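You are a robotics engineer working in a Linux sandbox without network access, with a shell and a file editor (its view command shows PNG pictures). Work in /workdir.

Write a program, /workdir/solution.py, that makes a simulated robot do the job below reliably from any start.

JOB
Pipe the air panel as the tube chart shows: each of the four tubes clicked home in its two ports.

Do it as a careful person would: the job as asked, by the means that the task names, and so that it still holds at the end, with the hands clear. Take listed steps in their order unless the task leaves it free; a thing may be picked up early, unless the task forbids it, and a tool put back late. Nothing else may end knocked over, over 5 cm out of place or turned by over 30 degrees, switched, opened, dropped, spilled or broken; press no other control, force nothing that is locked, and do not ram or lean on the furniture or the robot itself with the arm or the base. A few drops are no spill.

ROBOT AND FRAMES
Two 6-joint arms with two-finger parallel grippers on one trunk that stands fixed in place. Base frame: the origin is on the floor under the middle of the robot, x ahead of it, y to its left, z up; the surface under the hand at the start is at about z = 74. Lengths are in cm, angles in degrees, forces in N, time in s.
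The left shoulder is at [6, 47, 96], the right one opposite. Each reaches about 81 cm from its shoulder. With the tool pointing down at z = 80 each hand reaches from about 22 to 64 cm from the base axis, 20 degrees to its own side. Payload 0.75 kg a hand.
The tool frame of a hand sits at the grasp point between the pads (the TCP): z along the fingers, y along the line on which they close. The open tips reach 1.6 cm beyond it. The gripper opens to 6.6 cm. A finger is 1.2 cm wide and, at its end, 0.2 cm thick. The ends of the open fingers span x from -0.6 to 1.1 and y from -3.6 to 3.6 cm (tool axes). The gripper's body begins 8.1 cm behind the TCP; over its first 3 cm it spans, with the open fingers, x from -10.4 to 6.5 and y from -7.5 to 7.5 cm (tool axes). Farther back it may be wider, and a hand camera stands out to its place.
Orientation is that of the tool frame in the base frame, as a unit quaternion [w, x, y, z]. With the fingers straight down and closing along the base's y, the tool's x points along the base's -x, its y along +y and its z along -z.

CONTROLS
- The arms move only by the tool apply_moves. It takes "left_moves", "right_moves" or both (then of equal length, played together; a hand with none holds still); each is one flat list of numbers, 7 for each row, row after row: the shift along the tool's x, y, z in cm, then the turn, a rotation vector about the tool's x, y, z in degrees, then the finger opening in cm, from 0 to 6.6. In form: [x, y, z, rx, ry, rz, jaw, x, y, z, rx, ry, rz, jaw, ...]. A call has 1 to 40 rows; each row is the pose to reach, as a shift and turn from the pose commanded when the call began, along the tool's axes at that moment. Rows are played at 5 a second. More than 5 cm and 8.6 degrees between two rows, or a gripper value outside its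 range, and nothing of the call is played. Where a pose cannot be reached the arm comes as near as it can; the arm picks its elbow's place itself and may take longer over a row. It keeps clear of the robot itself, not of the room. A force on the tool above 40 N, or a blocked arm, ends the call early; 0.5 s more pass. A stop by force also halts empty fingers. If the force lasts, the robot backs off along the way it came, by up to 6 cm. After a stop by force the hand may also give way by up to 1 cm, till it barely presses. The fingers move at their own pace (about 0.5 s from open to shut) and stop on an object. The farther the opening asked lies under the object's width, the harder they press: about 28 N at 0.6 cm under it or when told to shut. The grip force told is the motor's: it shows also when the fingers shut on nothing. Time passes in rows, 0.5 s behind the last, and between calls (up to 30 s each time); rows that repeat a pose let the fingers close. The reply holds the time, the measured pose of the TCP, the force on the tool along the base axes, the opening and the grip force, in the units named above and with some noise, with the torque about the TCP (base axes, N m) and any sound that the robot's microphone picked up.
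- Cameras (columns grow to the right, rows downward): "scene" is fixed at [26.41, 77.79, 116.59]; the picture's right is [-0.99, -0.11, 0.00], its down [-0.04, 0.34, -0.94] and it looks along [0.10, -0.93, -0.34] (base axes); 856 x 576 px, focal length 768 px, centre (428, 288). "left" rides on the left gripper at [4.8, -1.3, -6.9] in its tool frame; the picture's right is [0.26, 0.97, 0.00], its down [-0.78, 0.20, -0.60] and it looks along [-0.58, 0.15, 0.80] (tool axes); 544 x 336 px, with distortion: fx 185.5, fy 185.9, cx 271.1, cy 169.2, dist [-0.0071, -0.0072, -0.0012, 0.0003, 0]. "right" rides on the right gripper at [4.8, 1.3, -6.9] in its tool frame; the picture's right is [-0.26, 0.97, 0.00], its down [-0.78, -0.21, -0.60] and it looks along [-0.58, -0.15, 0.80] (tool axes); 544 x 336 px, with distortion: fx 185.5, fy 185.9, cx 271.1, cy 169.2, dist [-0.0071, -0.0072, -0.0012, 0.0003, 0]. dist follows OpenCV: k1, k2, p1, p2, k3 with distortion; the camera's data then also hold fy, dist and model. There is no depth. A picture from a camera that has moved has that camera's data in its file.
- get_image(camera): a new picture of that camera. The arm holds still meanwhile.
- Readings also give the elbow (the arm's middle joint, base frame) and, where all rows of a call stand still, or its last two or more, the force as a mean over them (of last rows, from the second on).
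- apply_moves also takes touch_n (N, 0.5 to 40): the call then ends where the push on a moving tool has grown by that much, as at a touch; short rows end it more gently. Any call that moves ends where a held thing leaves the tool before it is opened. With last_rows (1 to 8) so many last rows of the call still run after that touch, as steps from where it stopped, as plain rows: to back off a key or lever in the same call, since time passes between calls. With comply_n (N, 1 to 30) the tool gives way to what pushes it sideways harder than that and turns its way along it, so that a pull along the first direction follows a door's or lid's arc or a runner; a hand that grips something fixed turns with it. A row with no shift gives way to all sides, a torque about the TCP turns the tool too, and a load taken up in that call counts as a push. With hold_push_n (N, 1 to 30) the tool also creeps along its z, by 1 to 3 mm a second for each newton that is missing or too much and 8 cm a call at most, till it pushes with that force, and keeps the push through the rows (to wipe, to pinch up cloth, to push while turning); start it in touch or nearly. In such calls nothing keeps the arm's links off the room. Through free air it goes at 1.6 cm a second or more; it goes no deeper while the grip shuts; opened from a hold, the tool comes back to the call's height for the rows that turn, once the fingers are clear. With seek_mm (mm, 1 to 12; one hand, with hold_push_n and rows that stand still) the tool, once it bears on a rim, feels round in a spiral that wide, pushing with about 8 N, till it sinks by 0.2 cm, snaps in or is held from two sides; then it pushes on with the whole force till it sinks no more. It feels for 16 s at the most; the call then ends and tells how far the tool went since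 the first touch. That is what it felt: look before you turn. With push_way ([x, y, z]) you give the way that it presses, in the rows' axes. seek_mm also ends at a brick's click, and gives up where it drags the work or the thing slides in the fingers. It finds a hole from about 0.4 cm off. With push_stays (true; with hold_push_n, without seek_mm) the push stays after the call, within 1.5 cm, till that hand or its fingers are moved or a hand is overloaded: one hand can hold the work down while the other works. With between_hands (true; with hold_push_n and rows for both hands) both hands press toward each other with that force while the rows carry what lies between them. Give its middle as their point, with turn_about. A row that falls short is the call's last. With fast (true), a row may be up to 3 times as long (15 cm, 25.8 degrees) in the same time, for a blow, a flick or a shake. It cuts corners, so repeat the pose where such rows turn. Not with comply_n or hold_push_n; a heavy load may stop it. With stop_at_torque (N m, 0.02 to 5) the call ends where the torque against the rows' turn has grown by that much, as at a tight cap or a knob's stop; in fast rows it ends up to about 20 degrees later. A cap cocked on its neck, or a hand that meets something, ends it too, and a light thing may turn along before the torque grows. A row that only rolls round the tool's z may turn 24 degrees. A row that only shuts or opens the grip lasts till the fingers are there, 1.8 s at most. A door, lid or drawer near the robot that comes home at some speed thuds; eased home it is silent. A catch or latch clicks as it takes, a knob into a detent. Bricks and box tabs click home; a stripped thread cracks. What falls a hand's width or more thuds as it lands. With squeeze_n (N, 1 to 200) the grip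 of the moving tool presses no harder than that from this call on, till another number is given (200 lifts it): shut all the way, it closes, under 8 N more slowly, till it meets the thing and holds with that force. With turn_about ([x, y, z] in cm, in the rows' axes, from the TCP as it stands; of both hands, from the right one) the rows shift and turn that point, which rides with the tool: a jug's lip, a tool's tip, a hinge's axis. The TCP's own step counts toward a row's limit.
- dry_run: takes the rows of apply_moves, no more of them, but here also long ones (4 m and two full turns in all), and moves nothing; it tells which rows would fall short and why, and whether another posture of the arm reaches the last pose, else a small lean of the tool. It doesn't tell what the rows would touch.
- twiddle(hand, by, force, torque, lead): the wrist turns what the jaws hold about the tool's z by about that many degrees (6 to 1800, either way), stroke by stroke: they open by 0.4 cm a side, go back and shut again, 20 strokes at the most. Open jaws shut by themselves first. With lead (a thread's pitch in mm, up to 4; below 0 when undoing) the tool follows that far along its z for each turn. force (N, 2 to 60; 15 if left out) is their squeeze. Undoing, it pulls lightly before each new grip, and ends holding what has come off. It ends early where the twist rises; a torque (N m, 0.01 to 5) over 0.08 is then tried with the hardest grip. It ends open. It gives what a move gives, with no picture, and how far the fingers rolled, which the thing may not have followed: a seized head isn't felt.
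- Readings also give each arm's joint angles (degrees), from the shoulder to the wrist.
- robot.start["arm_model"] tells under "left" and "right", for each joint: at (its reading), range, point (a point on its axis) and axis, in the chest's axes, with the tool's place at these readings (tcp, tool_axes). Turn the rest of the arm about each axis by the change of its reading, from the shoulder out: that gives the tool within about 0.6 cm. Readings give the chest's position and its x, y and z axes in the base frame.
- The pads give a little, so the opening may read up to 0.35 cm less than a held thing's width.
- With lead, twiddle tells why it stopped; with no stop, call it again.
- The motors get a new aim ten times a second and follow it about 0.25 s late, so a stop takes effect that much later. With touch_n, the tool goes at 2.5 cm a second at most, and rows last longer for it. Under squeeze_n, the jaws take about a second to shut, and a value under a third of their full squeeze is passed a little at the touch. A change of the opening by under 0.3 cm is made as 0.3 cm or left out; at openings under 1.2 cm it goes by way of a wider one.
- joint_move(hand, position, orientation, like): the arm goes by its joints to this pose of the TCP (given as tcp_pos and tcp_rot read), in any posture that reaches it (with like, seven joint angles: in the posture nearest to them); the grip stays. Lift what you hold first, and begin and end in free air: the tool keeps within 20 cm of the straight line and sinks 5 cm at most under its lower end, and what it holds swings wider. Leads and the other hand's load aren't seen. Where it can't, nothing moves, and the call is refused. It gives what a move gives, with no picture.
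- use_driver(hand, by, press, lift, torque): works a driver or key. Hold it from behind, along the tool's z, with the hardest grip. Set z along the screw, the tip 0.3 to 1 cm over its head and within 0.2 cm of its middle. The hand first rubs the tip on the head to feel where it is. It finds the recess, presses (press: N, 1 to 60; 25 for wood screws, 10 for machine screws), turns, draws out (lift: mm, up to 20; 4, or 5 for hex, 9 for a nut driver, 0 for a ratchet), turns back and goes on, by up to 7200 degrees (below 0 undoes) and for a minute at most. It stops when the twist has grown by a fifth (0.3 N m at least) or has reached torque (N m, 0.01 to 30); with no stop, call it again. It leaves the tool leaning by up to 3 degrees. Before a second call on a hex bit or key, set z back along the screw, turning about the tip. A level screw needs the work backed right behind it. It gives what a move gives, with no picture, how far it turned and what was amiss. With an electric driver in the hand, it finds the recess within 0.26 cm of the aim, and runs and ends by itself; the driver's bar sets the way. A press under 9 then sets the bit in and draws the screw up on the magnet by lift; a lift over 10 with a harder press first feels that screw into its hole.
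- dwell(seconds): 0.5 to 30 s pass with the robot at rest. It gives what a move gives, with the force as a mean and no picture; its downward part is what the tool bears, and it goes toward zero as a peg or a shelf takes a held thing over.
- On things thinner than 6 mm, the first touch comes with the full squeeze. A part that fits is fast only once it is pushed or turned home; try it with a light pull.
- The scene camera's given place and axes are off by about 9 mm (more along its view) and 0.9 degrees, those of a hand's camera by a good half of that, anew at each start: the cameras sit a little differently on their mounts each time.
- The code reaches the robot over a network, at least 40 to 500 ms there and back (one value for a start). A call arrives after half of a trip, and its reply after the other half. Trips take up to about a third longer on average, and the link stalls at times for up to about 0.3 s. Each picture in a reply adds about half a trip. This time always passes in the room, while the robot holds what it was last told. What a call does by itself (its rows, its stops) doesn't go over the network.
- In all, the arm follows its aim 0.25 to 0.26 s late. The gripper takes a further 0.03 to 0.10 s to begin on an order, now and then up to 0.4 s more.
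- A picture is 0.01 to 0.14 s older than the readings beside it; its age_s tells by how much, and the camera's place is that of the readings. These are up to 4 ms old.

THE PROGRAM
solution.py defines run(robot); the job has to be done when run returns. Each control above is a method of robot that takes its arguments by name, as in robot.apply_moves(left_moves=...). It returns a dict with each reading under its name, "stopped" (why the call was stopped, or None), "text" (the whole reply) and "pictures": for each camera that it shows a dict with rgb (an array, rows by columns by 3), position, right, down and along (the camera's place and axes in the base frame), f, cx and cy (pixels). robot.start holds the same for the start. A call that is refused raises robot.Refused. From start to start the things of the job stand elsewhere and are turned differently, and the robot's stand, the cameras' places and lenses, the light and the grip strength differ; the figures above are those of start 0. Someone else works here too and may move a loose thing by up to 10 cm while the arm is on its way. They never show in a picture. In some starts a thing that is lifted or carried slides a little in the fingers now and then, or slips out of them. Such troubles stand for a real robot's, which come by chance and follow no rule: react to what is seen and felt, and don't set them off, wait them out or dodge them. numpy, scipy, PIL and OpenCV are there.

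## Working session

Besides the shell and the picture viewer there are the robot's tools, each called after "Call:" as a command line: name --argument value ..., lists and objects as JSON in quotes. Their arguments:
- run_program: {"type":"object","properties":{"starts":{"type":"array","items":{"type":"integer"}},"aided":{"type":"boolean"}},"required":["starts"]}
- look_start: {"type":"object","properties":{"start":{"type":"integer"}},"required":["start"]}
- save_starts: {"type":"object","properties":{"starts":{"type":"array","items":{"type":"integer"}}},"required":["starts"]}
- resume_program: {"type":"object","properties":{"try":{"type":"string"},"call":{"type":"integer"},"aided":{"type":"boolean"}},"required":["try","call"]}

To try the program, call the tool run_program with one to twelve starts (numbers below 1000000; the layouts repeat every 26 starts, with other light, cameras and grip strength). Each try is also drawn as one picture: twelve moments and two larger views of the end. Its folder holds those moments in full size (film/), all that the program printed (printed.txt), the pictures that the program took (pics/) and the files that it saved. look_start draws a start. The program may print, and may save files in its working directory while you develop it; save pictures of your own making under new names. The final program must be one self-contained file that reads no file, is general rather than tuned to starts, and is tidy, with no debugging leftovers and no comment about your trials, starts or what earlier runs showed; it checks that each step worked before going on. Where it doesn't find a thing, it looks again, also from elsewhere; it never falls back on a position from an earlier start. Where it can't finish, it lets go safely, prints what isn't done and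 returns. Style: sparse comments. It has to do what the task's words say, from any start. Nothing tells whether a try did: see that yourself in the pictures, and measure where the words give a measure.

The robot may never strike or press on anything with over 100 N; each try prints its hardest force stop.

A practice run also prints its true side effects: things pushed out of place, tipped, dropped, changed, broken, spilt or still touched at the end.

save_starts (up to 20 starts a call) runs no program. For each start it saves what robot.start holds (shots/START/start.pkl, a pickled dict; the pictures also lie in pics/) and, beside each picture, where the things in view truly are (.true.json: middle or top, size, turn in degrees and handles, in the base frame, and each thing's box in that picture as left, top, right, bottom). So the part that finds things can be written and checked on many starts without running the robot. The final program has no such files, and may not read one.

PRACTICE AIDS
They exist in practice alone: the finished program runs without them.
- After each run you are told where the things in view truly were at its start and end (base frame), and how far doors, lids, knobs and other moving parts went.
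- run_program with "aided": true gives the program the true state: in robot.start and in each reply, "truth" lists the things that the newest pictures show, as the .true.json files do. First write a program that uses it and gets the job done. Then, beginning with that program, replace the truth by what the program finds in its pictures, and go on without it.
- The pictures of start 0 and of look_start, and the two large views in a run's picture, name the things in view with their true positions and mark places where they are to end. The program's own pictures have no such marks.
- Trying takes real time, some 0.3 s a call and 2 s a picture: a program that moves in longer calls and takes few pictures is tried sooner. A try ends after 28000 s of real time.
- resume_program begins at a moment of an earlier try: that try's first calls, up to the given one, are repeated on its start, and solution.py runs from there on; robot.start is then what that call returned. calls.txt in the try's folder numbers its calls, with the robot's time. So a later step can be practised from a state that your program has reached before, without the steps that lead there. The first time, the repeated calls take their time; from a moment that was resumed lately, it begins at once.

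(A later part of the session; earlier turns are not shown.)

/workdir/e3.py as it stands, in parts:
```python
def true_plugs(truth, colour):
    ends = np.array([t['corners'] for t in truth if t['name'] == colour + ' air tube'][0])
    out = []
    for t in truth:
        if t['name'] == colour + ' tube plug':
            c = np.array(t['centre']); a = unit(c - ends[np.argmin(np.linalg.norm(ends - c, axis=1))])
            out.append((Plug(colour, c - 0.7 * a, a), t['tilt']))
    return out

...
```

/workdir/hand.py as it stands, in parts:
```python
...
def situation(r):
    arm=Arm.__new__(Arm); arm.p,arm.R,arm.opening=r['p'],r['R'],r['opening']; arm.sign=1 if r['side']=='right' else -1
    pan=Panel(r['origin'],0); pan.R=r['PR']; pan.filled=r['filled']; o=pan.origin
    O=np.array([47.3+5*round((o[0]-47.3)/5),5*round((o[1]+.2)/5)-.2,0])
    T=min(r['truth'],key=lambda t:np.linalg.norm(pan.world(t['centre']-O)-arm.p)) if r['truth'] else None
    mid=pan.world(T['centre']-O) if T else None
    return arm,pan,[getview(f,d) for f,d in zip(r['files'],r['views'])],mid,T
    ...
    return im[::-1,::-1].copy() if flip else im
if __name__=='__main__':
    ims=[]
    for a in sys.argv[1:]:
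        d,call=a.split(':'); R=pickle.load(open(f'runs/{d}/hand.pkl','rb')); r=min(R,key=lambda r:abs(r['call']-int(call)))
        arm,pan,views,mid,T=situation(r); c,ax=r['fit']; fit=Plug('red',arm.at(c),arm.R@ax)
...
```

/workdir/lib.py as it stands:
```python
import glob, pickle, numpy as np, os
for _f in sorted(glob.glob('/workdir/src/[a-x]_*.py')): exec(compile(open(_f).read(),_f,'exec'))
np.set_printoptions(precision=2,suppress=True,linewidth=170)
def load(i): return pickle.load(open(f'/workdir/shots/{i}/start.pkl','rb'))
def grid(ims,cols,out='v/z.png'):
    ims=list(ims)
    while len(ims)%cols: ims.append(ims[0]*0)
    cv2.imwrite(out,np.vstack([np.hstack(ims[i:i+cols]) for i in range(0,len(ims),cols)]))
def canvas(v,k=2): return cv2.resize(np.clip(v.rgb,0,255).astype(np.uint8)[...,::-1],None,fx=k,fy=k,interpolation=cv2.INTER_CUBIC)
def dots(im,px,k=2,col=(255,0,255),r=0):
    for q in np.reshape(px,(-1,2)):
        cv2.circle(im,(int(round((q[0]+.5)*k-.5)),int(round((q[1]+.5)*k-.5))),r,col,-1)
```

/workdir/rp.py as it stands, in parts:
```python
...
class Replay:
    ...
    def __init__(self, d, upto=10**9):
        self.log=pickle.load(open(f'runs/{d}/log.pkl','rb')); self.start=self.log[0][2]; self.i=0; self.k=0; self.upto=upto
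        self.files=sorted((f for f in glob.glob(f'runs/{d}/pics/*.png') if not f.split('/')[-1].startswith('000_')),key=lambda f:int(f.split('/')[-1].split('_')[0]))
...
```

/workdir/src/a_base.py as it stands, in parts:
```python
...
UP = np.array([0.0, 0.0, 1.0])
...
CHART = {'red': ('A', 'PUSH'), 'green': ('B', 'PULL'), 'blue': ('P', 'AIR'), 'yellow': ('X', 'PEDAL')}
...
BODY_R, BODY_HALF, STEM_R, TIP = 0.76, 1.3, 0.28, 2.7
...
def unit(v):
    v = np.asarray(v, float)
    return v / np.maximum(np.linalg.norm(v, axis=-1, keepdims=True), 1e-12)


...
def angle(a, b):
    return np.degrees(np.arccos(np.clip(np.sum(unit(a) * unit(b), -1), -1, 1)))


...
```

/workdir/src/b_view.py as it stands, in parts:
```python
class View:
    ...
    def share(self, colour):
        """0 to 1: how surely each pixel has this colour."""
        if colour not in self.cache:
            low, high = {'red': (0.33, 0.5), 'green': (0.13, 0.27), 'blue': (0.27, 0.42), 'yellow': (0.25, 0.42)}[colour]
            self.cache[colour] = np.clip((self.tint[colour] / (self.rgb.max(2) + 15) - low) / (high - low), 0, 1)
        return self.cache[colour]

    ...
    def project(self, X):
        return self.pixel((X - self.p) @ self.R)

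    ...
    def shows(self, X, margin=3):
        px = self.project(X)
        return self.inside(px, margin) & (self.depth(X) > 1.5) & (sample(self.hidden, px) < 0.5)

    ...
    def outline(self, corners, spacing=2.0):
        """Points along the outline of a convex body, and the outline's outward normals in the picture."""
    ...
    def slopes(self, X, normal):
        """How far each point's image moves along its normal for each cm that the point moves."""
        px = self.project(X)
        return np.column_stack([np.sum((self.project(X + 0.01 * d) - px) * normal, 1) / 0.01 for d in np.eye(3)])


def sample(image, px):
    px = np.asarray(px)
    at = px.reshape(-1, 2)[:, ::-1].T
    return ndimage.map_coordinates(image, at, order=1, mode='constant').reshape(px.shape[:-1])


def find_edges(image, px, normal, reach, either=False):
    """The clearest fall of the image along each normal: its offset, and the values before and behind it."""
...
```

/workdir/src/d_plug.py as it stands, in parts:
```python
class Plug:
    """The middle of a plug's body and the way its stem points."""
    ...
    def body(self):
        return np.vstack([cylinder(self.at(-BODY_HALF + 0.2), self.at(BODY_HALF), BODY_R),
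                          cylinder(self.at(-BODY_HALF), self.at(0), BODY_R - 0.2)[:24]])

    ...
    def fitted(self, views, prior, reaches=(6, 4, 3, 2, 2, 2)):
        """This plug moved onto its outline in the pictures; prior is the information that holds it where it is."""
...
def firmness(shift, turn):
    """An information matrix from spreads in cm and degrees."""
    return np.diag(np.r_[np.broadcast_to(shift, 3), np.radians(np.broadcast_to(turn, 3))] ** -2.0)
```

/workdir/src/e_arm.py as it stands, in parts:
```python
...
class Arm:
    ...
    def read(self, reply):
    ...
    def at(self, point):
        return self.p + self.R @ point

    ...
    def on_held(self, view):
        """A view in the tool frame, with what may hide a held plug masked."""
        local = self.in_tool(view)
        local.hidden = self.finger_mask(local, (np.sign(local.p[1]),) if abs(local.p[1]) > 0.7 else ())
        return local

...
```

View /workdir/v/z.png

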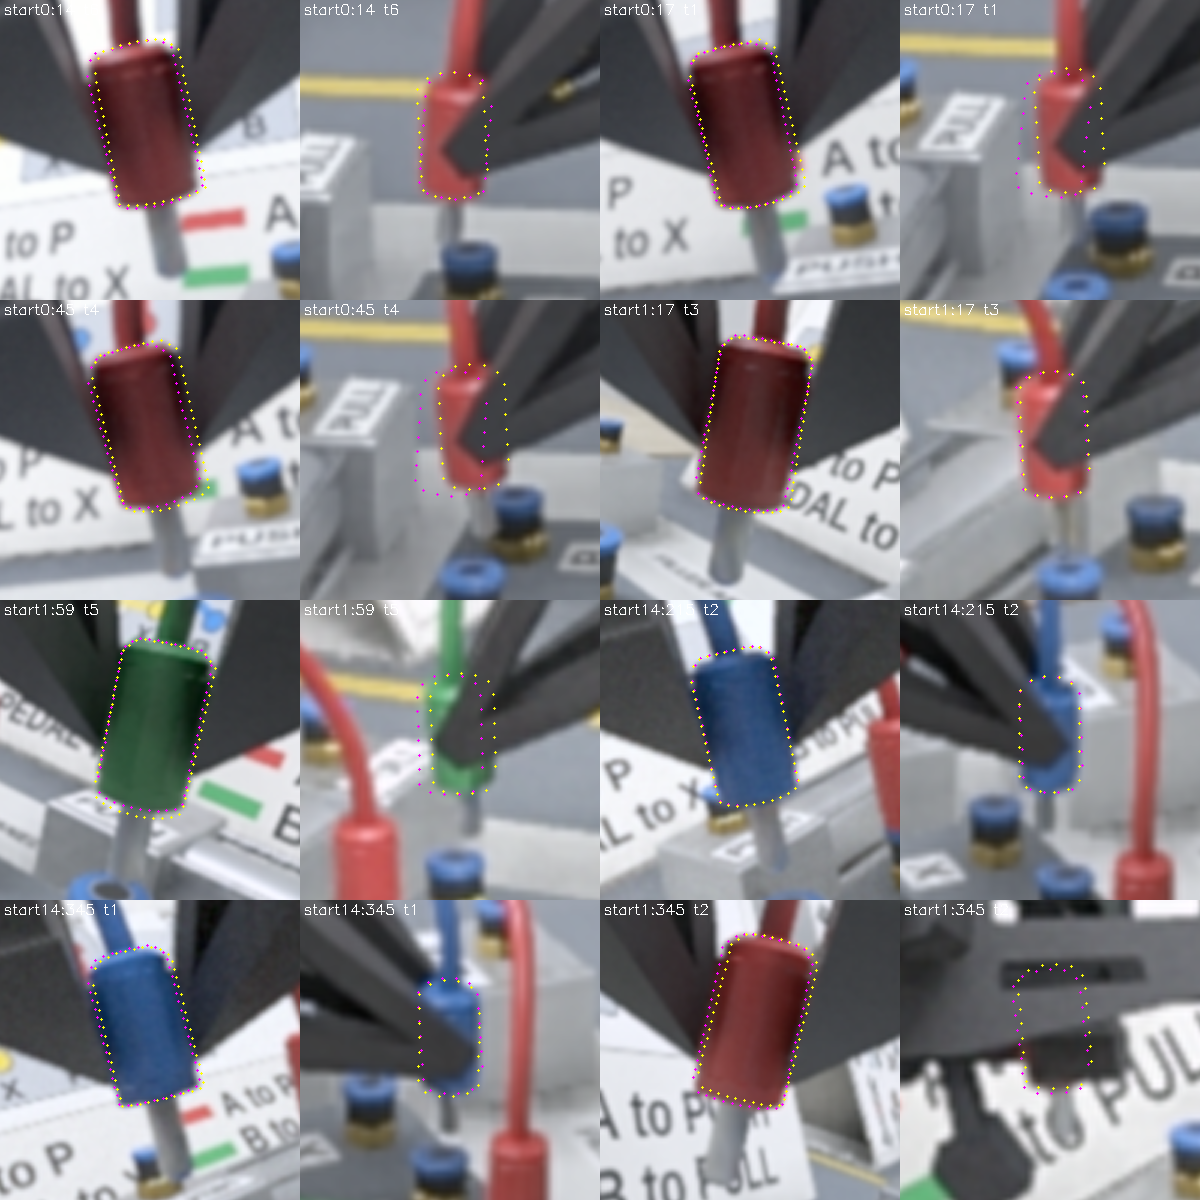

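```bash
cd /workdir && awk '$1>=206 && $1<=297' runs/013_start14/notes.txt | grep -v -E "look|held" | cut -c1-120 | head -120
```

```text
206 p65 448s       est-truth rad/tan/z [0.02 -0.03 0.06] tilt 92.27 90
206 p65 448s insert P -30 0.91
209 p67 456s   both [0.05 -0.12 1.64] 44.66 0.54 5
209 p67 456s       est-truth rad/tan/z [0.40 -0.09 -0.06] tilt 4.91 3
209 p67 456s   tip [0.66 -0.19 2.73] 4.91
212 p69 460s   both [0.25 -0.03 1.22] 47.64 0.50 19
212 p69 460s       est-truth rad/tan/z [0.07 -0.02 -0.00] tilt 2.53 2
212 p69 460s   tip [-0.17 0.28 1.18] 2.53
213 p69 464s     at [-0.02 0.08 0.38]
214 p69 466s     at [-0.06 -0.08 0.25]
215 p69 468s     at [-0.05 -0.08 0.25]
216 p69 471s     at [0.01 0.02 0.29]
217 p69 473s    peck [0.00 0.00 0.00] [0.04 0.05 0.02] [-3.30 -2.20 5.60]
218 p69 475s     in [0.05 0.04 0.02] [-5.20 -4.90 8.80]
221 p71 478s   both [0.22 -0.03 1.23] 43.29 0.62 18
221 p71 478s       est-truth rad/tan/z [0.17 0.08 0.06] tilt 6.40 2
221 p71 478s   tip [0.18 -0.07 0.65] 6.40
224 p73 482s   both [0.06 -0.12 1.67] 45.41 0.53 4
224 p73 482s       est-truth rad/tan/z [0.48 -0.11 -0.15] tilt 2.93 8
224 p73 482s   tip [0.18 -0.12 0.84] 2.93
225 p73 486s     at [-0.09 0.08 0.47]
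226 p73 489s     at [0.08 -0.08 0.45]
227 p73 491s     at [0.01 0.01 0.43]
228 p73 493s    peck [-0.13 0.08 0.00] [-0.14 0.04 -0.11] [-2.10 -1.70 2.90]
229 p73 496s     in [-0.11 0.05 -0.11] [-3.90 -4.10 6.50]
232 p75 499s   both [0.10 -0.12 1.60] 46.95 0.59 6
232 p75 499s       est-truth rad/tan/z [0.42 -0.04 -0.13] tilt 4.06 9
232 p75 499s   tip [-0.18 0.07 0.46] 4.06
233 p75 502s     at [0.08 0.09 0.66]
234 p75 505s     at [-0.00 -0.06 0.41]
235 p75 507s    peck [0.17 -0.10 0.00] [0.15 -0.17 -0.14] [-3.20 -4.80 2.90]
236 p75 510s     in [0.17 -0.15 -0.14] [-2.60 -3.60 5.80]
239 p77 512s   both [0.02 -0.13 1.75] 45.18 0.57 5
239 p77 512s       est-truth rad/tan/z [0.61 -0.09 -0.23] tilt 2.73 9
239 p77 512s   tip [0.32 -0.25 0.65] 2.73
240 p77 516s     at [-0.06 0.01 0.60]
241 p77 519s     at [0.07 -0.05 0.50]
242 p77 521s     at [0.12 0.19 0.38]
243 p77 524s     at [-0.01 0.02 0.30]
244 p77 526s    peck [-0.26 0.15 0.00] [-0.34 -0.01 -0.56] [-2.80 -4.90 1.10]
245 p77 528s     in [-0.41 0.06 -0.82] [0.50 0.80 0.30]
246 p77 531s     in [-0.53 -0.19 -1.36] [-1.00 -1.10 0.60]
248 p79 531s   both [0.26 -0.03 1.29] 53.26 0.64 16
248 p79 531s       est-truth rad/tan/z [0.02 0.04 -0.01] tilt 10.40 9
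248 p79 531s   tip [-1.20 0.30 -1.20] 10.40
251 p81 535s   both [0.25 -0.04 1.27] 53.24 0.53 16
251 p81 535s       est-truth rad/tan/z [0.05 0.06 -0.00] tilt 10.05 9
251 p81 535s   tip [-1.14 0.22 0.71] 10.05
254 p83 539s   both [0.25 -0.03 1.20] 47.37 0.49 20
254 p83 539s       est-truth rad/tan/z [0.06 -0.07 0.03] tilt 5.68 1
254 p83 539s   tip [0.16 -0.17 1.02] 5.68
257 p85 543s   both [0.22 -0.03 1.24] 48.64 0.63 19
257 p85 543s       est-truth rad/tan/z [0.06 0.01 0.03] tilt 2.51 4
257 p85 543s   tip [0.19 0.02 1.11] 2.51
258 p85 547s     at [-0.15 -0.01 0.60]
259 p85 550s     at [-0.00 0.00 0.34]
260 p85 552s    peck [-0.02 -0.04 0.00] [-0.02 -0.05 0.04] [-3.40 -6.40 4.50]
261 p85 554s     in [0.01 -0.01 0.04] [-3.70 -4.20 7.00]
264 p87 557s   both [0.21 -0.04 1.24] 44.24 0.61 18
264 p87 557s       est-truth rad/tan/z [0.14 0.05 0.04] tilt 3.46 4
264 p87 557s   tip [0.16 -0.01 0.63] 3.46
265 p87 561s     at [0.07 0.08 0.64]
266 p87 563s     at [-0.01 -0.07 0.31]
267 p87 566s    peck [0.14 0.04 0.00] [0.20 -0.05 0.03] [-3.00 -3.20 4.10]
268 p87 568s     in [0.22 -0.05 0.03] [-3.00 -3.70 8.30]
271 p89 571s   both [0.21 -0.03 1.22] 42.71 0.66 21
271 p89 571s       est-truth rad/tan/z [0.16 0.01 0.11] tilt 5.08 4
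271 p89 571s   tip [0.20 -0.01 0.50] 5.08
274 p91 575s   both [0.05 -0.12 1.67] 42.31 0.52 6
274 p91 575s       est-truth rad/tan/z [0.52 -0.03 -0.14] tilt 0.96 9
274 p91 575s   tip [0.38 -0.23 0.74] 0.96
275 p91 579s     at [-0.12 -0.04 0.51]
276 p91 581s     at [-0.00 -0.01 0.37]
277 p91 584s    peck [-0.23 0.19 0.00] [-0.28 0.05 -0.46] [-3.10 -5.70 0.90]
278 p91 586s     in [-0.42 0.03 -0.96] [-2.50 -3.30 1.40]
280 p93 586s   both [0.24 -0.03 1.25] 48.98 0.63 16
280 p93 586s       est-truth rad/tan/z [0.10 -0.07 -0.02] tilt 6.82 10
280 p93 586s   tip [-0.98 0.41 -0.82] 6.82
283 p95 590s   both [0.24 -0.03 1.23] 47.52 0.56 16
283 p95 590s       est-truth rad/tan/z [0.14 0.06 -0.00] tilt 4.93 9
283 p95 590s   tip [-0.80 0.41 0.79] 4.93
286 p97 594s   both [0.25 -0.01 1.16] 45.04 0.62 19
286 p97 594s       est-truth rad/tan/z [0.09 -0.01 0.12] tilt 1.96 5
286 p97 594s   tip [0.04 0.17 1.10] 1.96
287 p97 597s     at [0.14 -0.09 0.65]
288 p97 600s     at [-0.00 0.00 0.38]
289 p97 602s    peck [-0.01 0.18 0.00] [-0.01 0.21 0.09] [-1.50 -4.30 5.00]
290 p97 604s     in [0.01 0.21 0.08] [-2.10 -2.20 7.40]
293 p99 607s   both [0.21 -0.03 1.24] 40.43 0.59 19
293 p99 607s       est-truth rad/tan/z [0.20 -0.02 0.04] tilt 7.32 4
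293 p99 607s   tip [0.15 -0.04 0.43] 7.32
296 p101 611s   both [0.10 -0.11 1.59] 46.82 0.54 6
296 p101 611s       est-truth rad/tan/z [0.40 -0.03 -0.14] tilt 6.02 11
296 p101 611s   tip [-0.02 -0.02 0.95] 6.02
297 p101 615s !!!! trouble the stem did not go in
```

```bash
cd /workdir && awk '$1>=925 && $1<=975' runs/013_start14/notes.txt | grep -v -E "held|  at " | cut -c1-120 | tail -42; awk '$1>=10 && $1<=28' runs/013_start14/notes.txt | cut -c1-140
```

```text
936 p310 1947s       est-truth rad/tan/z [0.22 -0.03 0.13] tilt 2.00 1
936 p310 1947s   tip [0.11 0.07 0.71] 2.00
939 p310 1955s    peck [-0.05 -0.09 0.00] [0.05 -0.02 0.04] [-1.50 0.60 4.10]
940 p310 1958s     in [0.06 0.00 0.03] [1.20 1.90 6.70]
942 p311 1960s   look right 101 [0.03 0.00 -0.00]
943 p312 1960s   both [-0.29 -0.10 1.21] 102.65 0.31 0
943 p312 1960s       est-truth rad/tan/z [0.22 -0.11 0.62] tilt 14.42 1
943 p312 1960s   tip [-0.17 -0.32 1.26] 14.42
945 p313 1966s   look right 16 [0.00 0.00 0.00]
946 p314 1966s   both [0.01 -0.08 1.10] 94.34 0.31 0
946 p314 1966s       est-truth rad/tan/z [0.04 -0.11 0.39] tilt 1.08 13
946 p314 1966s   tip [-0.02 0.08 0.57] 1.08
949 p314 1974s    peck [-0.10 -0.17 0.00] [-0.05 -0.22 0.22] [-6.60 -2.90 9.20]
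950 p314 1977s     in [-0.01 -0.20 0.22] [-8.70 -3.60 10.70]
952 p315 1980s   look right 0 [0.00 0.00 0.00]
953 p316 1980s   both [0.02 -0.07 1.09] 95.87 0.27 0
953 p316 1980s       est-truth rad/tan/z [0.06 -0.06 0.36] tilt 1.31 12
953 p316 1980s   tip [0.16 -0.27 0.64] 1.31
956 p316 1988s    peck [0.15 0.26 0.00] [0.27 0.35 0.35] [-3.80 -0.60 8.10]
957 p316 1990s     in [0.28 0.35 0.34] [-2.00 -0.30 8.90]
959 p317 1993s   look right 0 [0.00 0.00 0.00]
960 p318 1993s   both [-0.03 -0.11 1.15] 91.75 0.26 0
960 p318 1993s       est-truth rad/tan/z [0.18 -0.05 0.40] tilt 3.99 12
960 p318 1993s   tip [0.43 0.44 0.69] 3.99
963 p318 2002s    peck [-0.14 -0.04 0.00] [-0.04 -0.14 0.09] [-4.80 -3.30 7.70]
964 p318 2004s     in [-0.01 -0.14 0.02] [-4.70 -2.30 10.90]
966 p319 2007s   look right 18 [0.00 0.00 0.00]
967 p320 2007s   both [-0.27 -0.10 1.18] 112.39 0.29 0
967 p320 2007s       est-truth rad/tan/z [-0.01 -0.10 0.64] tilt 13.52 11
967 p320 2007s   tip [-0.34 -0.74 0.77] 13.52
969 p321 2012s   look right 0 [0.00 0.00 0.00]
970 p322 2012s   both [-0.22 -0.12 1.23] 107.93 0.40 13
970 p322 2012s       est-truth rad/tan/z [-0.13 -0.11 0.57] tilt 2.94 25
970 p322 2012s   tip [0.35 -0.40 1.65] 2.94
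972 p323 2015s   look right 0 [0.00 0.00 0.00]
973 p324 2015s   both [-0.33 -0.12 1.14] 119.36 0.34 7
973 p324 2015s       est-truth rad/tan/z [-0.35 -0.03 0.78] tilt 10.18 23
973 p324 2015s   tip [0.09 -0.48 1.59] 10.18
974 p324 2019s     ['the right forearm leant on something, up to 48 N', 'hardest press of base, trunk or arm so far: 48 
974 p324 2019s !!!! trouble stopped in row 6 (right hand): the arm was blocked (forearm on something outside); the comma
974 p324 2019s recover out of reach
975 p324 2028s     ['the right forearm leant on something, up to 18 N', 'heard: thud', 'hardest press of base, trunk or 
 10 p4  23s   look right 119 [-0.12 0.03 0.11]
 10 p4  23s found red ([34.97 12.27 74.69] [-0.04 1.00 -0.01] 1.76) ([39.21 -18.95 74.82] [0.09 -0.99 0.05] 1.56)
 10 p4  23s cost 5.46
 10 p4  23s ==== pipe left red [34.97 12.27 74.69] 68 A
 13 p5  33s   look left 0 [0.00 0.00 0.00]
 13 p5  33s   plug ([35.44 12.24 74.95] [-0.16 0.98 0.09] 0.94) ([35.44 12.23 74.91] [-0.16 0.98 0.10] 0.94)
 13 p5  33s   off [-1.07 0.63 3.48] [1.71 0.59 7.32]
 15 p6  36s   look left 0 [0.00 0.00 0.00]
 15 p6  36s   plug ([35.49 12.23 75.13] [-0.14 0.99 -0.01] 0.91) ([35.49 12.23 75.12] [-0.15 0.99 0.08] 0.93)
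 15 p6  36s   off [-0.02 -0.03 -0.05] [0.09 -0.02 -0.24]
 16 p6  39s   down [-0.14 0.14 0.41]
 17 p6  42s   down [-0.09 0.14 0.01] [-4.60 4.00 3.60]
 18 p6  43s   grip 1.35 [0.20 0.00 1.02] [0.93 0.00 0.38]
 20 p7  46s   look left 0 [0.00 0.00 0.00]
 20 p7  46s   held [0.14 0.02 1.06] 65.92 0.81 1.35
 20 p7  46s       est-truth rad/tan/z [0.03 -0.72 0.30] tilt 88.13 90
 20 p7  46s insert A -35 1.28
 22 p8  55s   look left 195 [-1.30 -0.44 -0.43]
 23 p9  55s   held [-0.25 -0.02 1.75] 76.64 0.37 1.35
 23 p9  55s   both [-0.36 -0.03 1.72] 95.28 0.53 23
 23 p9  55s       est-truth rad/tan/z [-0.04 0.01 -0.06] tilt 29.58 31
 23 p9  55s   tip [-1.96 -0.20 2.68] 29.58
 25 p10  63s   look left 51 [0.02 0.17 -0.24]
 26 p11  63s   held [-0.32 -0.03 1.69] 95.72 0.38 1.35
 26 p11  63s   both [-0.36 -0.03 1.71] 98.73 0.53 22
 26 p11  63s       est-truth rad/tan/z [-0.07 0.02 0.05] tilt 5.26 4
 26 p11  63s   tip [-0.00 0.01 0.43] 5.26
 27 p11  67s     ['left hand out of reach, approached as far as the arm can: row 10 (row 10: joint 2 at its end (1 is at the shoulder); shor
 27 p11  67s !!!! trouble out of reach
 28 p11  70s     ["left hand out of reach, approached as far as the arm can: row 8 (row 8: the arm would meet the robot's body; short by 3.0
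 28 p11  70s recover out of reach
```

```bash
cd /workdir && awk '$1>=275 && $1<=332' runs/013_start0/notes.txt | grep -v -E "held|  at " | cut -c1-120 | tail -48; awk '$1>=160 && $1<=195' runs/013_start14/notes.txt | grep -v -E "held|  at |look" | cut -c1-120 | head -24
```

```text
275 p100 660s   look left 340 [0.03 0.01 -0.02]
276 p101 660s   both [0.08 0.08 1.47] 44.85 0.58 8
276 p101 660s       est-truth rad/tan/z [0.44 0.15 -0.11] tilt 0.35 8
276 p101 660s   tip [0.12 -0.15 0.57] 0.35
282 p101 677s    peck [0.30 0.03 0.00] [0.24 0.01 -0.14] [-2.80 4.50 3.30]
283 p101 680s     in [0.29 -0.08 -0.13] [-4.30 6.00 6.40]
285 p102 683s   look left 338 [-0.00 -0.01 -0.01]
286 p103 683s   both [0.09 0.08 1.45] 44.81 0.50 7
286 p103 683s       est-truth rad/tan/z [0.42 0.13 -0.13] tilt 0.73 8
286 p103 683s   tip [0.32 -0.16 0.65] 0.73
292 p103 701s    peck [-0.30 -0.03 0.00] [-0.49 0.05 -0.52] [-3.30 6.80 1.40]
293 p103 703s     in [-0.57 0.00 -0.94] [-2.50 4.50 1.40]
294 p103 706s     in [-0.59 0.18 -1.43] [-1.40 -1.50 2.60]
295 p104 706s   look left 265 [-0.02 -0.03 0.01]
296 p105 706s   both [0.13 0.06 1.39] 44.40 0.55 11
296 p105 706s       est-truth rad/tan/z [0.36 0.06 -0.08] tilt 2.16 9
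296 p105 706s   tip [-0.65 0.13 -1.39] 2.16
300 p106 715s   look left 326 [0.03 0.03 0.03]
300 p106 715s   heel [-0.21 -0.08 -0.38]
301 p106 719s   heel [-0.15 0.06 -0.35]
302 p106 722s   heel [0.20 -0.42 0.69]
303 p106 724s   heel [-0.08 0.12 -0.45]
307 p106 734s   press 10 [-0.46 0.52 -2.37] [-3.40 2.60 6.40] 0.51
311 p107 742s   look left 316 [0.02 -0.00 -0.00]
311 p107 742s   heel [-0.10 0.01 -0.38]
314 p107 750s   press 10 [-0.27 0.23 -2.38] [-1.90 2.10 5.00] 0.65
318 p108 757s   look left 323 [0.00 -0.00 -0.00]
318 p108 757s   heel [-0.26 0.08 -0.57]
319 p108 761s   heel [0.02 -0.03 0.45]
320 p108 764s   heel [0.04 -0.17 0.13]
321 p108 766s   heel [-0.04 -0.05 0.23]
324 p108 773s   press 10 [-0.56 0.52 -2.72] [0.80 -1.80 2.50] 0.49
331 p110 787s   look left 113 [-0.02 0.20 -0.04]
332 p111 787s   look right 92 [0.06 0.09 0.04]
332 p111 787s found red ([38.84 -1.31 75.42] [-0.38 -0.83 -0.40] 1.88)
332 p111 787s cost 6.09
332 p111 787s ==== pipe right red [38.84 -1.31 75.42] 68 PUSH
162 p54 356s    peck [-0.28 0.22 0.00] [-0.32 0.30 -0.31] [-1.20 -1.10 1.30]
163 p54 358s     in [-0.49 0.03 -0.84] [0.10 -0.20 1.20]
164 p54 360s     in [-0.59 -0.17 -1.40] [-2.30 -2.50 1.20]
166 p56 360s   both [0.14 -0.09 1.57] 49.38 0.56 8
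166 p56 360s       est-truth rad/tan/z [0.44 -0.04 0.00] tilt 2.72 4
166 p56 360s   tip [-0.57 -0.19 -1.41] 2.72
170 p57 368s   heel [-0.01 -0.12 -0.21]
173 p57 375s   press 10 [-0.57 -0.55 -1.95] [-3.20 -3.80 1.80] 0.53
177 p58 382s   heel [-0.02 -0.04 -0.08]
180 p58 389s   press 10 [-0.61 -0.59 -1.86] [-1.30 0.20 0.60] 0.63
184 p59 395s   heel [-0.13 -0.02 -0.19]
187 p59 403s   press 10 [-0.57 -0.48 -2.06] [-0.70 -1.90 1.20] 0.46
195 p62 417s found red ([39.81 4.82 75.58] [-0.84 0.08 -0.54] 1.51)
195 p62 417s found green ([32.72 -0.65 75.26] [-0.79 0.60 -0.11] 1.71)
195 p62 417s found blue ([29.87 13.46 74.76] [-0.12 0.99 -0.00] 2.09) ([35.45 -17.28 74.80] [0.25 -0.97 0.02] 1.96)
195 p62 417s cost 10.81
195 p62 417s ==== pipe right blue [35.45 -17.28 74.80] 52 P
```

```bash
cd /workdir && cat > hset.py <<'E'
from hand import *
def dataset(runs):
    out=[]
    for d in runs:
        log=pickle.load(open(f'runs/{d}/log.pkl','rb'))
        for r in pickle.load(open(f'runs/{d}/hand.pkl','rb')):
            if len(r['views'])<2 or not r['truth']: continue
            arm,pan,views,mid,T=situation(r)
            tube=[t for t in log[r['call']][2]['truth'] if t['name']==r['colour']+' air tube']
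            if not tube: continue
            ends=np.array(tube[0]['corners']); c=np.array(T['centre']); e=ends[np.argmin(np.linalg.norm(ends-c,axis=1))]
            rough=pan.R@unit(c-e)
            th=np.radians(np.arange(10,130,.25)); A=np.c_[np.sin(th),0*th,np.cos(th)]; W=A@arm.R.T
            tilt=angle(W,-UP); k=np.argmin((np.maximum(np.abs(tilt-T['tilt'])-.3,0)/.7)**2+(angle(W,rough)/2.5)**2)
            m=arm.R.T@(mid-arm.p); truth=Plug(r['colour'],m-.7*A[k],A[k])
            # keep crops small
            out.append(dict(name=f"{d}:{r['call']}",r=r,truth=truth))
    return out
def report(name,E,tags=None):
    E=np.array(E); print('%-22s n=%d'%(name,len(E)),' '.join('%s %.2f±%.2f(%.2f)'%(k,np.median(E[:,i]),1.48*np.median(np.abs(E[:,i]-np.median(E[:,i]))),np.percentile(np.abs(E[:,i]),90)) for i,k in enumerate(['tipR','tipT','tipZ','midR','slant'])))
def err(arm,f,t):
    h=unit(arm.R[:,2]*[1,1,0]); e=arm.R@(f.at(TIP)-t.at(TIP)); m=arm.R@(f.at(.7)-t.at(.7))
    return [e@h,e@np.cross(UP,h),e[2],m@h,np.degrees(np.arctan2(f.a[0],f.a[2])-np.arctan2(t.a[0],t.a[2]))]
if __name__=='__main__':
    D=dataset(sys.argv[1:]); pickle.dump([(x['name'],x['r'],x['truth'].c,x['truth'].a) for x in D],open('hset.pkl','wb')); print(len(D))
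E
python3 hset.py 013_start0 013_start1 013_start14
cat > h1.py <<'E'
from hset import *
D=pickle.load(open('hset.pkl','rb')); R={}
for name,r,c,a in D:
    arm,pan,views,mid,T=situation(r); t=Plug(r['colour'],c,a); V=[arm.on_held(v) for v in views]
    ang=angle(arm.R[:,2]*[1,1,0],(views[1].p-arm.p)*[1,1,0])
    if ang>110: R.setdefault('blocked',[]).append(err(arm,Plug('red',*r['fit']),t)); continue
    R.setdefault('logged',[]).append(err(arm,Plug('red',*r['fit']),t))
    R.setdefault('own',[]).append(err(arm,t.fitted(V[:1],firmness([.4,.05,.4],[2,8,2]),(3,2,2,2)),t))
    R.setdefault('both',[]).append(err(arm,t.fitted(V,firmness([.4,.05,.4],[2,8,2]),(3,2,2,2)),t))
    f=t.fitted(V[1:],firmness([.4,.05,.4],[2,8,2]),(3,2,2,2))
    R.setdefault('scene',[]).append(err(arm,f,t))
    R.setdefault('scene '+name.split(':')[0]+r['side'][0]+r['colour'][0],[]).append(err(arm,f,t))
for k,v in R.items(): report(k,v)
E
python3 h1.py
```

```text
242
logged                 n=209 tipR 0.30±0.32(0.81) tipT -0.07±0.13(0.19) tipZ 0.01±0.06(0.13) midR 0.11±0.13(0.48) slant -5.38±4.21(11.28)
own                    n=209 tipR 0.30±0.24(0.57) tipT -0.02±0.06(0.12) tipZ -0.01±0.06(0.13) midR 0.20±0.16(0.41) slant -2.82±2.79(6.24)
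both                   n=209 tipR 0.06±0.13(0.22) tipT 0.01±0.07(0.12) tipZ 0.02±0.04(0.08) midR 0.03±0.05(0.11) slant -0.74±2.46(3.91)
scene                  n=209 tipR 0.04±0.07(0.16) tipT -0.00±0.01(0.01) tipZ 0.03±0.05(0.12) midR 0.01±0.04(0.06) slant -0.97±1.52(3.73)
scene 013_start0rr     n=49 tipR 0.04±0.07(0.34) tipT -0.01±0.01(0.03) tipZ 0.00±0.05(0.06) midR -0.01±0.04(0.05) slant -1.00±1.24(10.85)
scene 013_start0lr     n=8 tipR 0.04±0.15(0.26) tipT -0.00±0.00(0.01) tipZ 0.00±0.02(0.04) midR -0.00±0.08(0.07) slant -1.09±1.89(5.54)
blocked                n=33 tipR -0.01±0.15(0.39) tipT 0.04±0.06(0.11) tipZ 0.07±0.07(0.38) midR -0.02±0.10(0.20) slant -1.09±2.24(13.05)
scene 013_start0rg     n=21 tipR -0.01±0.07(0.09) tipT -0.00±0.00(0.01) tipZ 0.01±0.05(0.06) midR -0.01±0.04(0.07) slant -0.12±0.77(6.01)
scene 013_start1lr     n=3 tipR 0.08±0.07(0.11) tipT -0.01±0.00(0.01) tipZ -0.00±0.06(0.07) midR 0.03±0.01(0.04) slant -1.44±1.34(2.17)
scene 013_start1lg     n=4 tipR 0.03±0.01(0.09) tipT 0.00±0.00(0.00) tipZ 0.04±0.04(0.08) midR 0.02±0.01(0.03) slant -0.68±0.78(1.93)
scene 013_start1rg     n=13 tipR -0.06±0.08(0.13) tipT 0.00±0.01(0.02) tipZ 0.03±0.05(0.10) midR -0.00±0.04(0.04) slant 1.61±1.52(3.95)
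scene 013_start1lb     n=11 tipR 0.06±0.06(0.11) tipT -0.01±0.00(0.01) tipZ 0.01±0.02(0.05) midR 0.03±0.02(0.06) slant -0.94±0.56(1.70)
scene 013_start1ly     n=3 tipR 0.07±0.18(0.17) tipT -0.01±0.00(0.01) tipZ 0.04±0.02(0.05) midR 0.03±0.02(0.05) slant -0.97±2.96(3.49)
scene 013_start14lr    n=2 tipR -0.15±0.01(0.15) tipT 0.01±0.00(0.01) tipZ 0.02±0.02(0.04) midR -0.08±0.00(0.09) slant 1.87±0.06(1.90)
scene 013_start14rr    n=3 tipR 0.07±0.04(0.09) tipT 0.01±0.00(0.01) tipZ 0.06±0.04(0.09) midR 0.00±0.00(0.01) slant -1.82±1.25(2.50)
scene 013_start14rg    n=9 tipR 0.03±0.04(0.09) tipT 0.01±0.00(0.01) tipZ 0.13±0.02(0.16) midR -0.01±0.02(0.04) slant -1.12±0.65(1.59)
scene 013_start14rb    n=62 tipR 0.06±0.07(0.16) tipT 0.00±0.00(0.01) tipZ 0.05±0.06(0.13) midR 0.01±0.04(0.07) slant -1.46±1.21(3.19)
scene 013_start14lb    n=21 tipR 0.07±0.07(0.14) tipT 0.01±0.00(0.01) tipZ 0.07±0.05(0.12) midR 0.01±0.04(0.06) slant -2.00±0.58(2.52)
```

```bash
cd /workdir && cat > h2.py <<'E'
from hset import *
D=pickle.load(open('hset.pkl','rb')); rows=[]
for name,r,c,a in D:
    arm,pan,views,mid,T=situation(r); t=Plug(r['colour'],c,a); V=[arm.on_held(v) for v in views]
    if angle(arm.R[:,2]*[1,1,0],(views[1].p-arm.p)*[1,1,0])>110: continue
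    f=t.fitted(V[1:],firmness([.04,.04,.04],[1,1,1]),(3,2,2,2))
    v=V[0]; ray=unit(f.c-v.p); P=firmness(.3,[2,.1,2]); P[:3,:3]+=np.outer(ray,ray)*1e4
    f=f.fitted(V[:1],P,(3,2,2))
    X,n=v.outline(f.body()); px=v.project(X); seen=v.shows(X)
    u=(X-f.c)@f.a; nu=n@unit(v.project(f.at(1))-v.project(f.c))
    part=np.where(nu>.7,0,np.where(nu<-.7,1,np.where(u>.5,2,np.where(u>-.5,3,4))))
    o1,b1,e1=find_edges(v.tint[r['colour']],px,n,3)
    o2,b2,e2=find_edges(255-v.light,px,n,3)
    o3,b3,e3=find_edges(v.share(r['colour']),px,n,3)
    back=sample(v.light,px+2.5*n); ok=seen&(e1<.55*b1)
    rows+=[(name.split(':')[0][4:]+r['side'][0],r['colour'][0],*x) for x in zip(part[ok],back[ok],o1[ok],o2[ok],o3[ok])]
import collections
G=collections.defaultdict(list)
for s,c,p,b,*o in rows: G[s,c,p,int(np.digitize(b,[75,170]))].append(o)
for k in sorted(G):
    o=np.array(G[k])
    if len(o)>60: print(k[0],k[1],['bottom','top','side-low','side-mid','side-top'][k[2]],['dark','mid','bright'][k[3]],len(o),np.median(o,0),1.48*np.median(np.abs(o-np.median(o,0)),0))
E
python3 h2.py
```

```text
start0l r side-mid dark 81 [ 0.06  3.   -0.2 ] [0.22 0.06 0.41]
start0l r side-top dark 61 [-0.12  1.08 -0.53] [0.5  2.16 0.56]
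start0r g bottom dark 115 [ 0.03  0.16 -0.97] [0.38 0.89 0.33]
start0r g bottom mid 123 [-0.38  0.29 -1.22] [0.48 0.53 0.51]
start0r g bottom bright 81 [-0.77  0.07 -1.91] [0.36 0.36 0.45]
start0r g top mid 72 [-0.68 -1.84 -1.92] [0.82 1.19 1.25]
start0r g top bright 154 [-0.82 -0.95 -2.16] [0.53 0.72 0.53]
start0r g side-low mid 109 [-0.89  1.22 -1.88] [1.3  2.38 0.99]
start0r g side-low bright 130 [-0.87  0.1  -2.21] [0.7  0.65 0.79]
start0r g side-mid dark 204 [ 0.07  0.66 -0.94] [0.58 2.06 0.64]
start0r g side-top dark 116 [-0.52  0.64 -0.83] [1.   0.68 0.67]
start0r r bottom dark 114 [ 0.42  0.18 -0.97] [0.37 0.46 0.32]
start0r r bottom mid 248 [-0.11  0.19 -1.49] [0.47 0.49 0.53]
start0r r bottom bright 341 [-0.71 -0.   -2.1 ] [0.51 0.48 0.65]
start0r r top dark 75 [-0.07 -3.    1.38] [0.2  0.   1.98]
start0r r top mid 137 [-0.42 -1.4  -2.45] [0.79 1.23 0.82]
start0r r top bright 354 [-0.74 -1.05 -2.89] [0.63 0.64 0.25]
start0r r side-low mid 119 [-0.54  0.17 -2.18] [0.63 1.22 1.18]
start0r r side-low bright 474 [-0.82 -0.29 -2.62] [0.9  0.75 0.56]
start0r r side-mid dark 457 [-0.19  0.89 -1.44] [0.49 1.9  0.79]
start0r r side-top dark 244 [-0.15  0.69 -1.01] [0.48 0.61 0.61]
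start14l b bottom mid 120 [0.05 0.29 0.1 ] [0.21 0.63 0.32]
start14l b bottom bright 112 [-0.46  0.62 -0.56] [0.33 0.28 0.41]
start14l b top bright 171 [-0.06 -0.59 -0.76] [0.5  0.38 0.45]
start14l b side-low mid 104 [ 0.03 -0.12 -0.32] [0.41 0.72 0.68]
start14l b side-low bright 161 [-0.73  0.39 -1.18] [0.81 0.65 0.98]
start14l b side-mid dark 222 [-0.01  3.    1.27] [0.15 0.   0.22]
start14l b side-top dark 181 [ 0.03 -0.81 -0.43] [0.41 1.34 1.23]
start14r b bottom dark 118 [0.18 0.81 0.2 ] [0.28 0.64 0.32]
start14r b bottom mid 518 [-0.07  0.2  -0.37] [0.34 0.54 0.51]
start14r b bottom bright 212 [-0.91  0.06 -1.14] [0.49 0.35 0.51]
start14r b top dark 105 [-0.74 -2.83  0.25] [0.49 0.38 1.82]
start14r b top mid 172 [-0.18 -0.99 -1.2 ] [0.88 0.72 0.56]
start14r b top bright 414 [-0.9  -0.79 -1.88] [1.27 0.52 0.78]
start14r b side-low dark 116 [ 0.1   3.   -0.12] [0.22 0.   1.04]
start14r b side-low mid 405 [-0.34 -0.13 -1.03] [0.54 0.77 0.63]
start14r b side-low bright 262 [-1.23 -0.32 -1.59] [0.7  0.51 0.62]
start14r b side-mid dark 596 [0.04 3.   1.36] [0.26 0.   0.46]
start14r b side-top dark 515 [-0.13 -0.17  0.31] [0.67 1.65 1.15]
start14r g bottom mid 72 [-0.17  0.19 -0.75] [0.34 0.26 0.37]
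start14r g top bright 67 [-0.86 -0.65 -1.94] [0.28 0.27 0.33]
start14r g side-mid dark 88 [-0.08  2.97  0.87] [0.59 0.07 0.52]
start14r g side-top dark 63 [-0.   -0.24  0.43] [0.64 1.6  0.99]
start1l b bottom mid 110 [-0.3  -0.43 -0.93] [0.47 0.32 0.47]
start1l b top mid 65 [-0.   -0.46 -0.74] [0.53 0.64 0.49]
start1l b side-low mid 133 [-0.26 -0.12 -1.22] [0.37 0.65 0.29]
start1l b side-mid dark 108 [-0.02  3.    0.66] [0.25 0.   1.01]
start1l b side-top dark 69 [-0.11  1.79  1.02] [0.55 0.67 0.27]
start1r g bottom mid 150 [-0.04  0.26 -0.44] [0.22 0.37 0.24]
start1r g side-low mid 209 [-0.09 -0.08 -0.66] [0.28 0.46 0.3 ]
start1r g side-mid mid 148 [ 0.09 -0.02 -0.41] [0.15 0.48 0.21]
start1r g side-mid bright 79 [ 0.08  0.31 -0.58] [0.14 0.14 0.15]
```

```bash
cd /workdir && cat > h3.py <<'E'
from hset import *
D=pickle.load(open('hset.pkl','rb')); S=[]
for name,r,c,a in D[::2]:
    arm,pan,views,mid,T=situation(r); t=Plug(r['colour'],c,a); V=[arm.on_held(v) for v in views]
    if angle(arm.R[:,2]*[1,1,0],(views[1].p-arm.p)*[1,1,0])>110: continue
    for v in V: v.share('red');v.share('green');v.share('blue');v.share('yellow'); v.tint={r['colour']:v.tint[r['colour']]}
    S.append((name,arm,t,V))
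def make(mode,k,wtop=1):
    def edge_rows(self, view, reach):
        X, n = view.outline(self.body())
        px = view.project(X)
        offset, before, behind = find_edges(view.tint[self.colour], px, n, reach)
        at = px + offset[:, None] * n
        seen = view.shows(X) & (sample(view.hidden, at + 1.5 * n) < 0.5)
        ok = seen & (sample(view.share(self.colour), at - 2 * n) > 0.4) & (behind < 0.55 * before)
        ok &= np.max([sample(view.share(c), at + 2 * n) for c in CHART if c != self.colour], 0) < 0.5
        B,F=sample(view.light,at+3*n)+10,sample(view.light,at-2*n)+10
        if mode=='log': offset=offset+k*np.maximum(np.log(B/F),0)
        if mode=='log2': offset=offset+k*np.log(B/F)
        if mode=='lum':
            o2=find_edges(-view.light**k,at,n,1.5)[0]; w=np.clip((B/F-1.3)/.5,0,1); offset=offset+w*o2
        g = view.slopes(X, n)
        w=np.where((X-self.c)@self.a<-1.0,wtop,1)
        return (np.hstack([g, np.cross(X - self.c, g)])*w[:,None])[ok], (offset*w)[ok], len(X), int(seen.sum())
    return edge_rows
for mode,k,wt in [('none',0,1),('log',.4,1),('log',.6,1),('log',.8,1),('log2',.6,1),('lum',1,1),('lum',1.5,1),('lum',1,.3),('log',.6,.3)]:
    Plug.edge_rows=make(mode,k,wt); R={}
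    for name,arm,t,V in S:
        R.setdefault('own',[]).append(err(arm,t.fitted(V[:1],firmness([.4,.05,.4],[2,8,2]),(3,2,2,2)),t))
        R.setdefault('scene',[]).append(err(arm,t.fitted(V[1:],firmness([.4,.05,.4],[2,8,2]),(3,2,2,2)),t))
    for kk,v in R.items(): report(f'{mode} {k} {wt} {kk}',v)
E
python3 h3.py
```

```text
none 0 1 own           n=105 tipR 0.31±0.23(0.57) tipT -0.03±0.06(0.13) tipZ -0.01±0.07(0.11) midR 0.21±0.15(0.42) slant -2.92±2.87(6.19)
none 0 1 scene         n=105 tipR 0.04±0.07(0.15) tipT -0.00±0.01(0.01) tipZ 0.02±0.06(0.11) midR 0.00±0.04(0.06) slant -0.98±1.61(3.76)
log 0.4 1 own          n=105 tipR 0.17±0.20(0.42) tipT -0.01±0.06(0.11) tipZ -0.00±0.06(0.10) midR 0.10±0.13(0.28) slant -2.28±2.31(5.65)
log 0.4 1 scene        n=105 tipR 0.07±0.08(0.16) tipT -0.00±0.01(0.01) tipZ 0.01±0.05(0.09) midR 0.03±0.03(0.06) slant -1.00±1.39(3.52)
log 0.6 1 own          n=105 tipR 0.14±0.16(0.35) tipT 0.01±0.06(0.09) tipZ 0.01±0.05(0.10) midR 0.06±0.12(0.22) slant -2.20±2.02(5.48)
log 0.6 1 scene        n=105 tipR 0.08±0.07(0.17) tipT -0.00±0.01(0.01) tipZ 0.00±0.05(0.08) midR 0.03±0.04(0.07) slant -0.86±1.47(3.40)
log 0.8 1 own          n=105 tipR 0.07±0.16(0.30) tipT 0.01±0.06(0.08) tipZ 0.02±0.04(0.10) midR -0.00±0.11(0.19) slant -1.97±2.14(4.95)
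log 0.8 1 scene        n=105 tipR 0.07±0.07(0.16) tipT -0.00±0.01(0.01) tipZ 0.00±0.05(0.08) midR 0.04±0.04(0.08) slant -0.63±1.38(3.38)
log2 0.6 1 own         n=105 tipR 0.17±0.16(0.37) tipT 0.00±0.06(0.10) tipZ 0.01±0.06(0.10) midR 0.08±0.12(0.25) slant -2.60±2.36(5.55)
log2 0.6 1 scene       n=105 tipR 0.07±0.07(0.17) tipT -0.00±0.01(0.01) tipZ 0.00±0.05(0.07) midR 0.04±0.03(0.08) slant -0.86±1.27(3.12)
lum 1 1 own            n=105 tipR 0.15±0.16(0.34) tipT -0.00±0.05(0.10) tipZ -0.02±0.05(0.09) midR 0.12±0.10(0.26) slant -0.77±2.18(3.62)
lum 1 1 scene          n=105 tipR 0.03±0.06(0.11) tipT 0.00±0.01(0.01) tipZ 0.02±0.05(0.10) midR 0.00±0.04(0.06) slant -0.63±1.20(2.85)
lum 1.5 1 own          n=105 tipR 0.10±0.14(0.27) tipT 0.01±0.04(0.10) tipZ -0.01±0.05(0.08) midR 0.08±0.10(0.20) slant -0.68±1.83(3.10)
lum 1.5 1 scene        n=105 tipR 0.03±0.06(0.11) tipT 0.00±0.01(0.01) tipZ 0.02±0.05(0.10) midR 0.00±0.04(0.05) slant -0.58±1.26(2.85)
lum 1 0.3 own          n=105 tipR 0.18±0.18(0.39) tipT 0.00±0.05(0.10) tipZ -0.01±0.05(0.10) midR 0.11±0.13(0.27) slant -1.52±2.19(3.71)
lum 1 0.3 scene        n=105 tipR 0.01±0.06(0.11) tipT -0.00±0.01(0.01) tipZ 0.03±0.06(0.11) midR -0.00±0.04(0.05) slant -0.28±1.13(2.44)
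log 0.6 0.3 own        n=105 tipR 0.19±0.20(0.41) tipT 0.01±0.06(0.09) tipZ 0.01±0.06(0.10) midR 0.07±0.16(0.24) slant -2.73±2.08(5.45)
log 0.6 0.3 scene      n=105 tipR 0.05±0.07(0.16) tipT -0.00±0.01(0.01) tipZ 0.01±0.05(0.08) midR 0.04±0.03(0.08) slant -0.36±1.30(2.95)
```

```bash
cd /workdir && python3 - <<'E'
s=open('h3.py').read()
s=s.replace("        g = view.slopes","""        if mode=='lum2':
            o2=find_edges(-view.light**k,at,n,2.0)[0]; w=np.clip((B/F-1.15)/.35,0,1); offset=offset+w*o2
        if mode=='area':
            t=np.arange(-2,3.1,.5); P=sample(view.light**k,at[:,None]+t[:,None]*n[:,None]); al=np.clip((P-P[:,-1:])/np.minimum(P[:,:1]-P[:,-1:],-1),0,1)
            w=np.clip((B/F-1.3)/.5,0,1); offset=offset+w*(al.sum(1)*.5-2.25)
        g = view.slopes""")
s=s.replace("[('none',0,1),('log',.4,1),('log',.6,1),('log',.8,1),('log2',.6,1),('lum',1,1),('lum',1.5,1),('lum',1,.3),('log',.6,.3)]","[('lum',2.2,1),('lum',3,1),('lum2',2.2,1),('lum',2.2,.5),('area',1,1),('area',1.5,1),('area',2.2,1)]")
open('h3.py','w').write(s)
E
python3 h3.py
```

```text
lum 2.2 1 own          n=105 tipR 0.04±0.14(0.23) tipT 0.02±0.04(0.10) tipZ 0.00±0.04(0.07) midR 0.02±0.10(0.18) slant -0.45±1.97(3.03)
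lum 2.2 1 scene        n=105 tipR 0.03±0.06(0.11) tipT -0.00±0.01(0.01) tipZ 0.02±0.05(0.09) midR 0.01±0.04(0.05) slant -0.45±1.00(2.82)
lum 3 1 own            n=105 tipR -0.00±0.11(0.27) tipT 0.02±0.04(0.09) tipZ 0.01±0.04(0.08) midR -0.02±0.09(0.20) slant -0.23±1.63(3.03)
lum 3 1 scene          n=105 tipR 0.03±0.07(0.11) tipT -0.00±0.00(0.01) tipZ 0.01±0.05(0.09) midR 0.02±0.03(0.06) slant -0.23±1.23(2.74)
lum2 2.2 1 own         n=105 tipR 0.01±0.15(0.25) tipT 0.02±0.04(0.09) tipZ 0.00±0.05(0.08) midR 0.02±0.10(0.18) slant -0.29±2.12(3.44)
lum2 2.2 1 scene       n=105 tipR 0.03±0.07(0.11) tipT -0.00±0.00(0.01) tipZ 0.02±0.05(0.09) midR 0.01±0.03(0.06) slant -0.44±1.17(2.85)
lum 2.2 0.5 own        n=105 tipR 0.04±0.15(0.24) tipT 0.01±0.04(0.09) tipZ -0.00±0.04(0.08) midR 0.03±0.09(0.18) slant -0.43±1.72(3.14)
lum 2.2 0.5 scene      n=105 tipR 0.02±0.06(0.10) tipT -0.00±0.00(0.01) tipZ 0.02±0.05(0.09) midR 0.01±0.03(0.06) slant -0.23±1.17(2.66)
area 1 1 own           n=105 tipR 0.13±0.20(0.33) tipT 0.00±0.06(0.10) tipZ -0.02±0.05(0.10) midR 0.11±0.13(0.24) slant -0.87±2.12(4.34)
area 1 1 scene         n=105 tipR 0.02±0.06(0.11) tipT -0.00±0.01(0.01) tipZ 0.03±0.05(0.10) midR -0.00±0.04(0.05) slant -0.43±1.29(2.80)
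area 1.5 1 own         n=105 tipR 0.10±0.17(0.29) tipT 0.01±0.05(0.10) tipZ -0.01±0.05(0.09) midR 0.08±0.12(0.20) slant -0.52±1.88(4.02)
area 1.5 1 scene       n=105 tipR 0.02±0.06(0.11) tipT -0.00±0.01(0.01) tipZ 0.02±0.05(0.09) midR 0.00±0.03(0.05) slant -0.52±1.13(2.72)
area 2.2 1 own         n=105 tipR 0.05±0.16(0.25) tipT 0.01±0.05(0.10) tipZ 0.00±0.04(0.08) midR 0.04±0.11(0.18) slant -0.15±2.00(3.18)
area 2.2 1 scene       n=105 tipR 0.02±0.06(0.11) tipT -0.00±0.01(0.01) tipZ 0.02±0.05(0.09) midR 0.01±0.04(0.05) slant -0.41±1.19(2.65)
```

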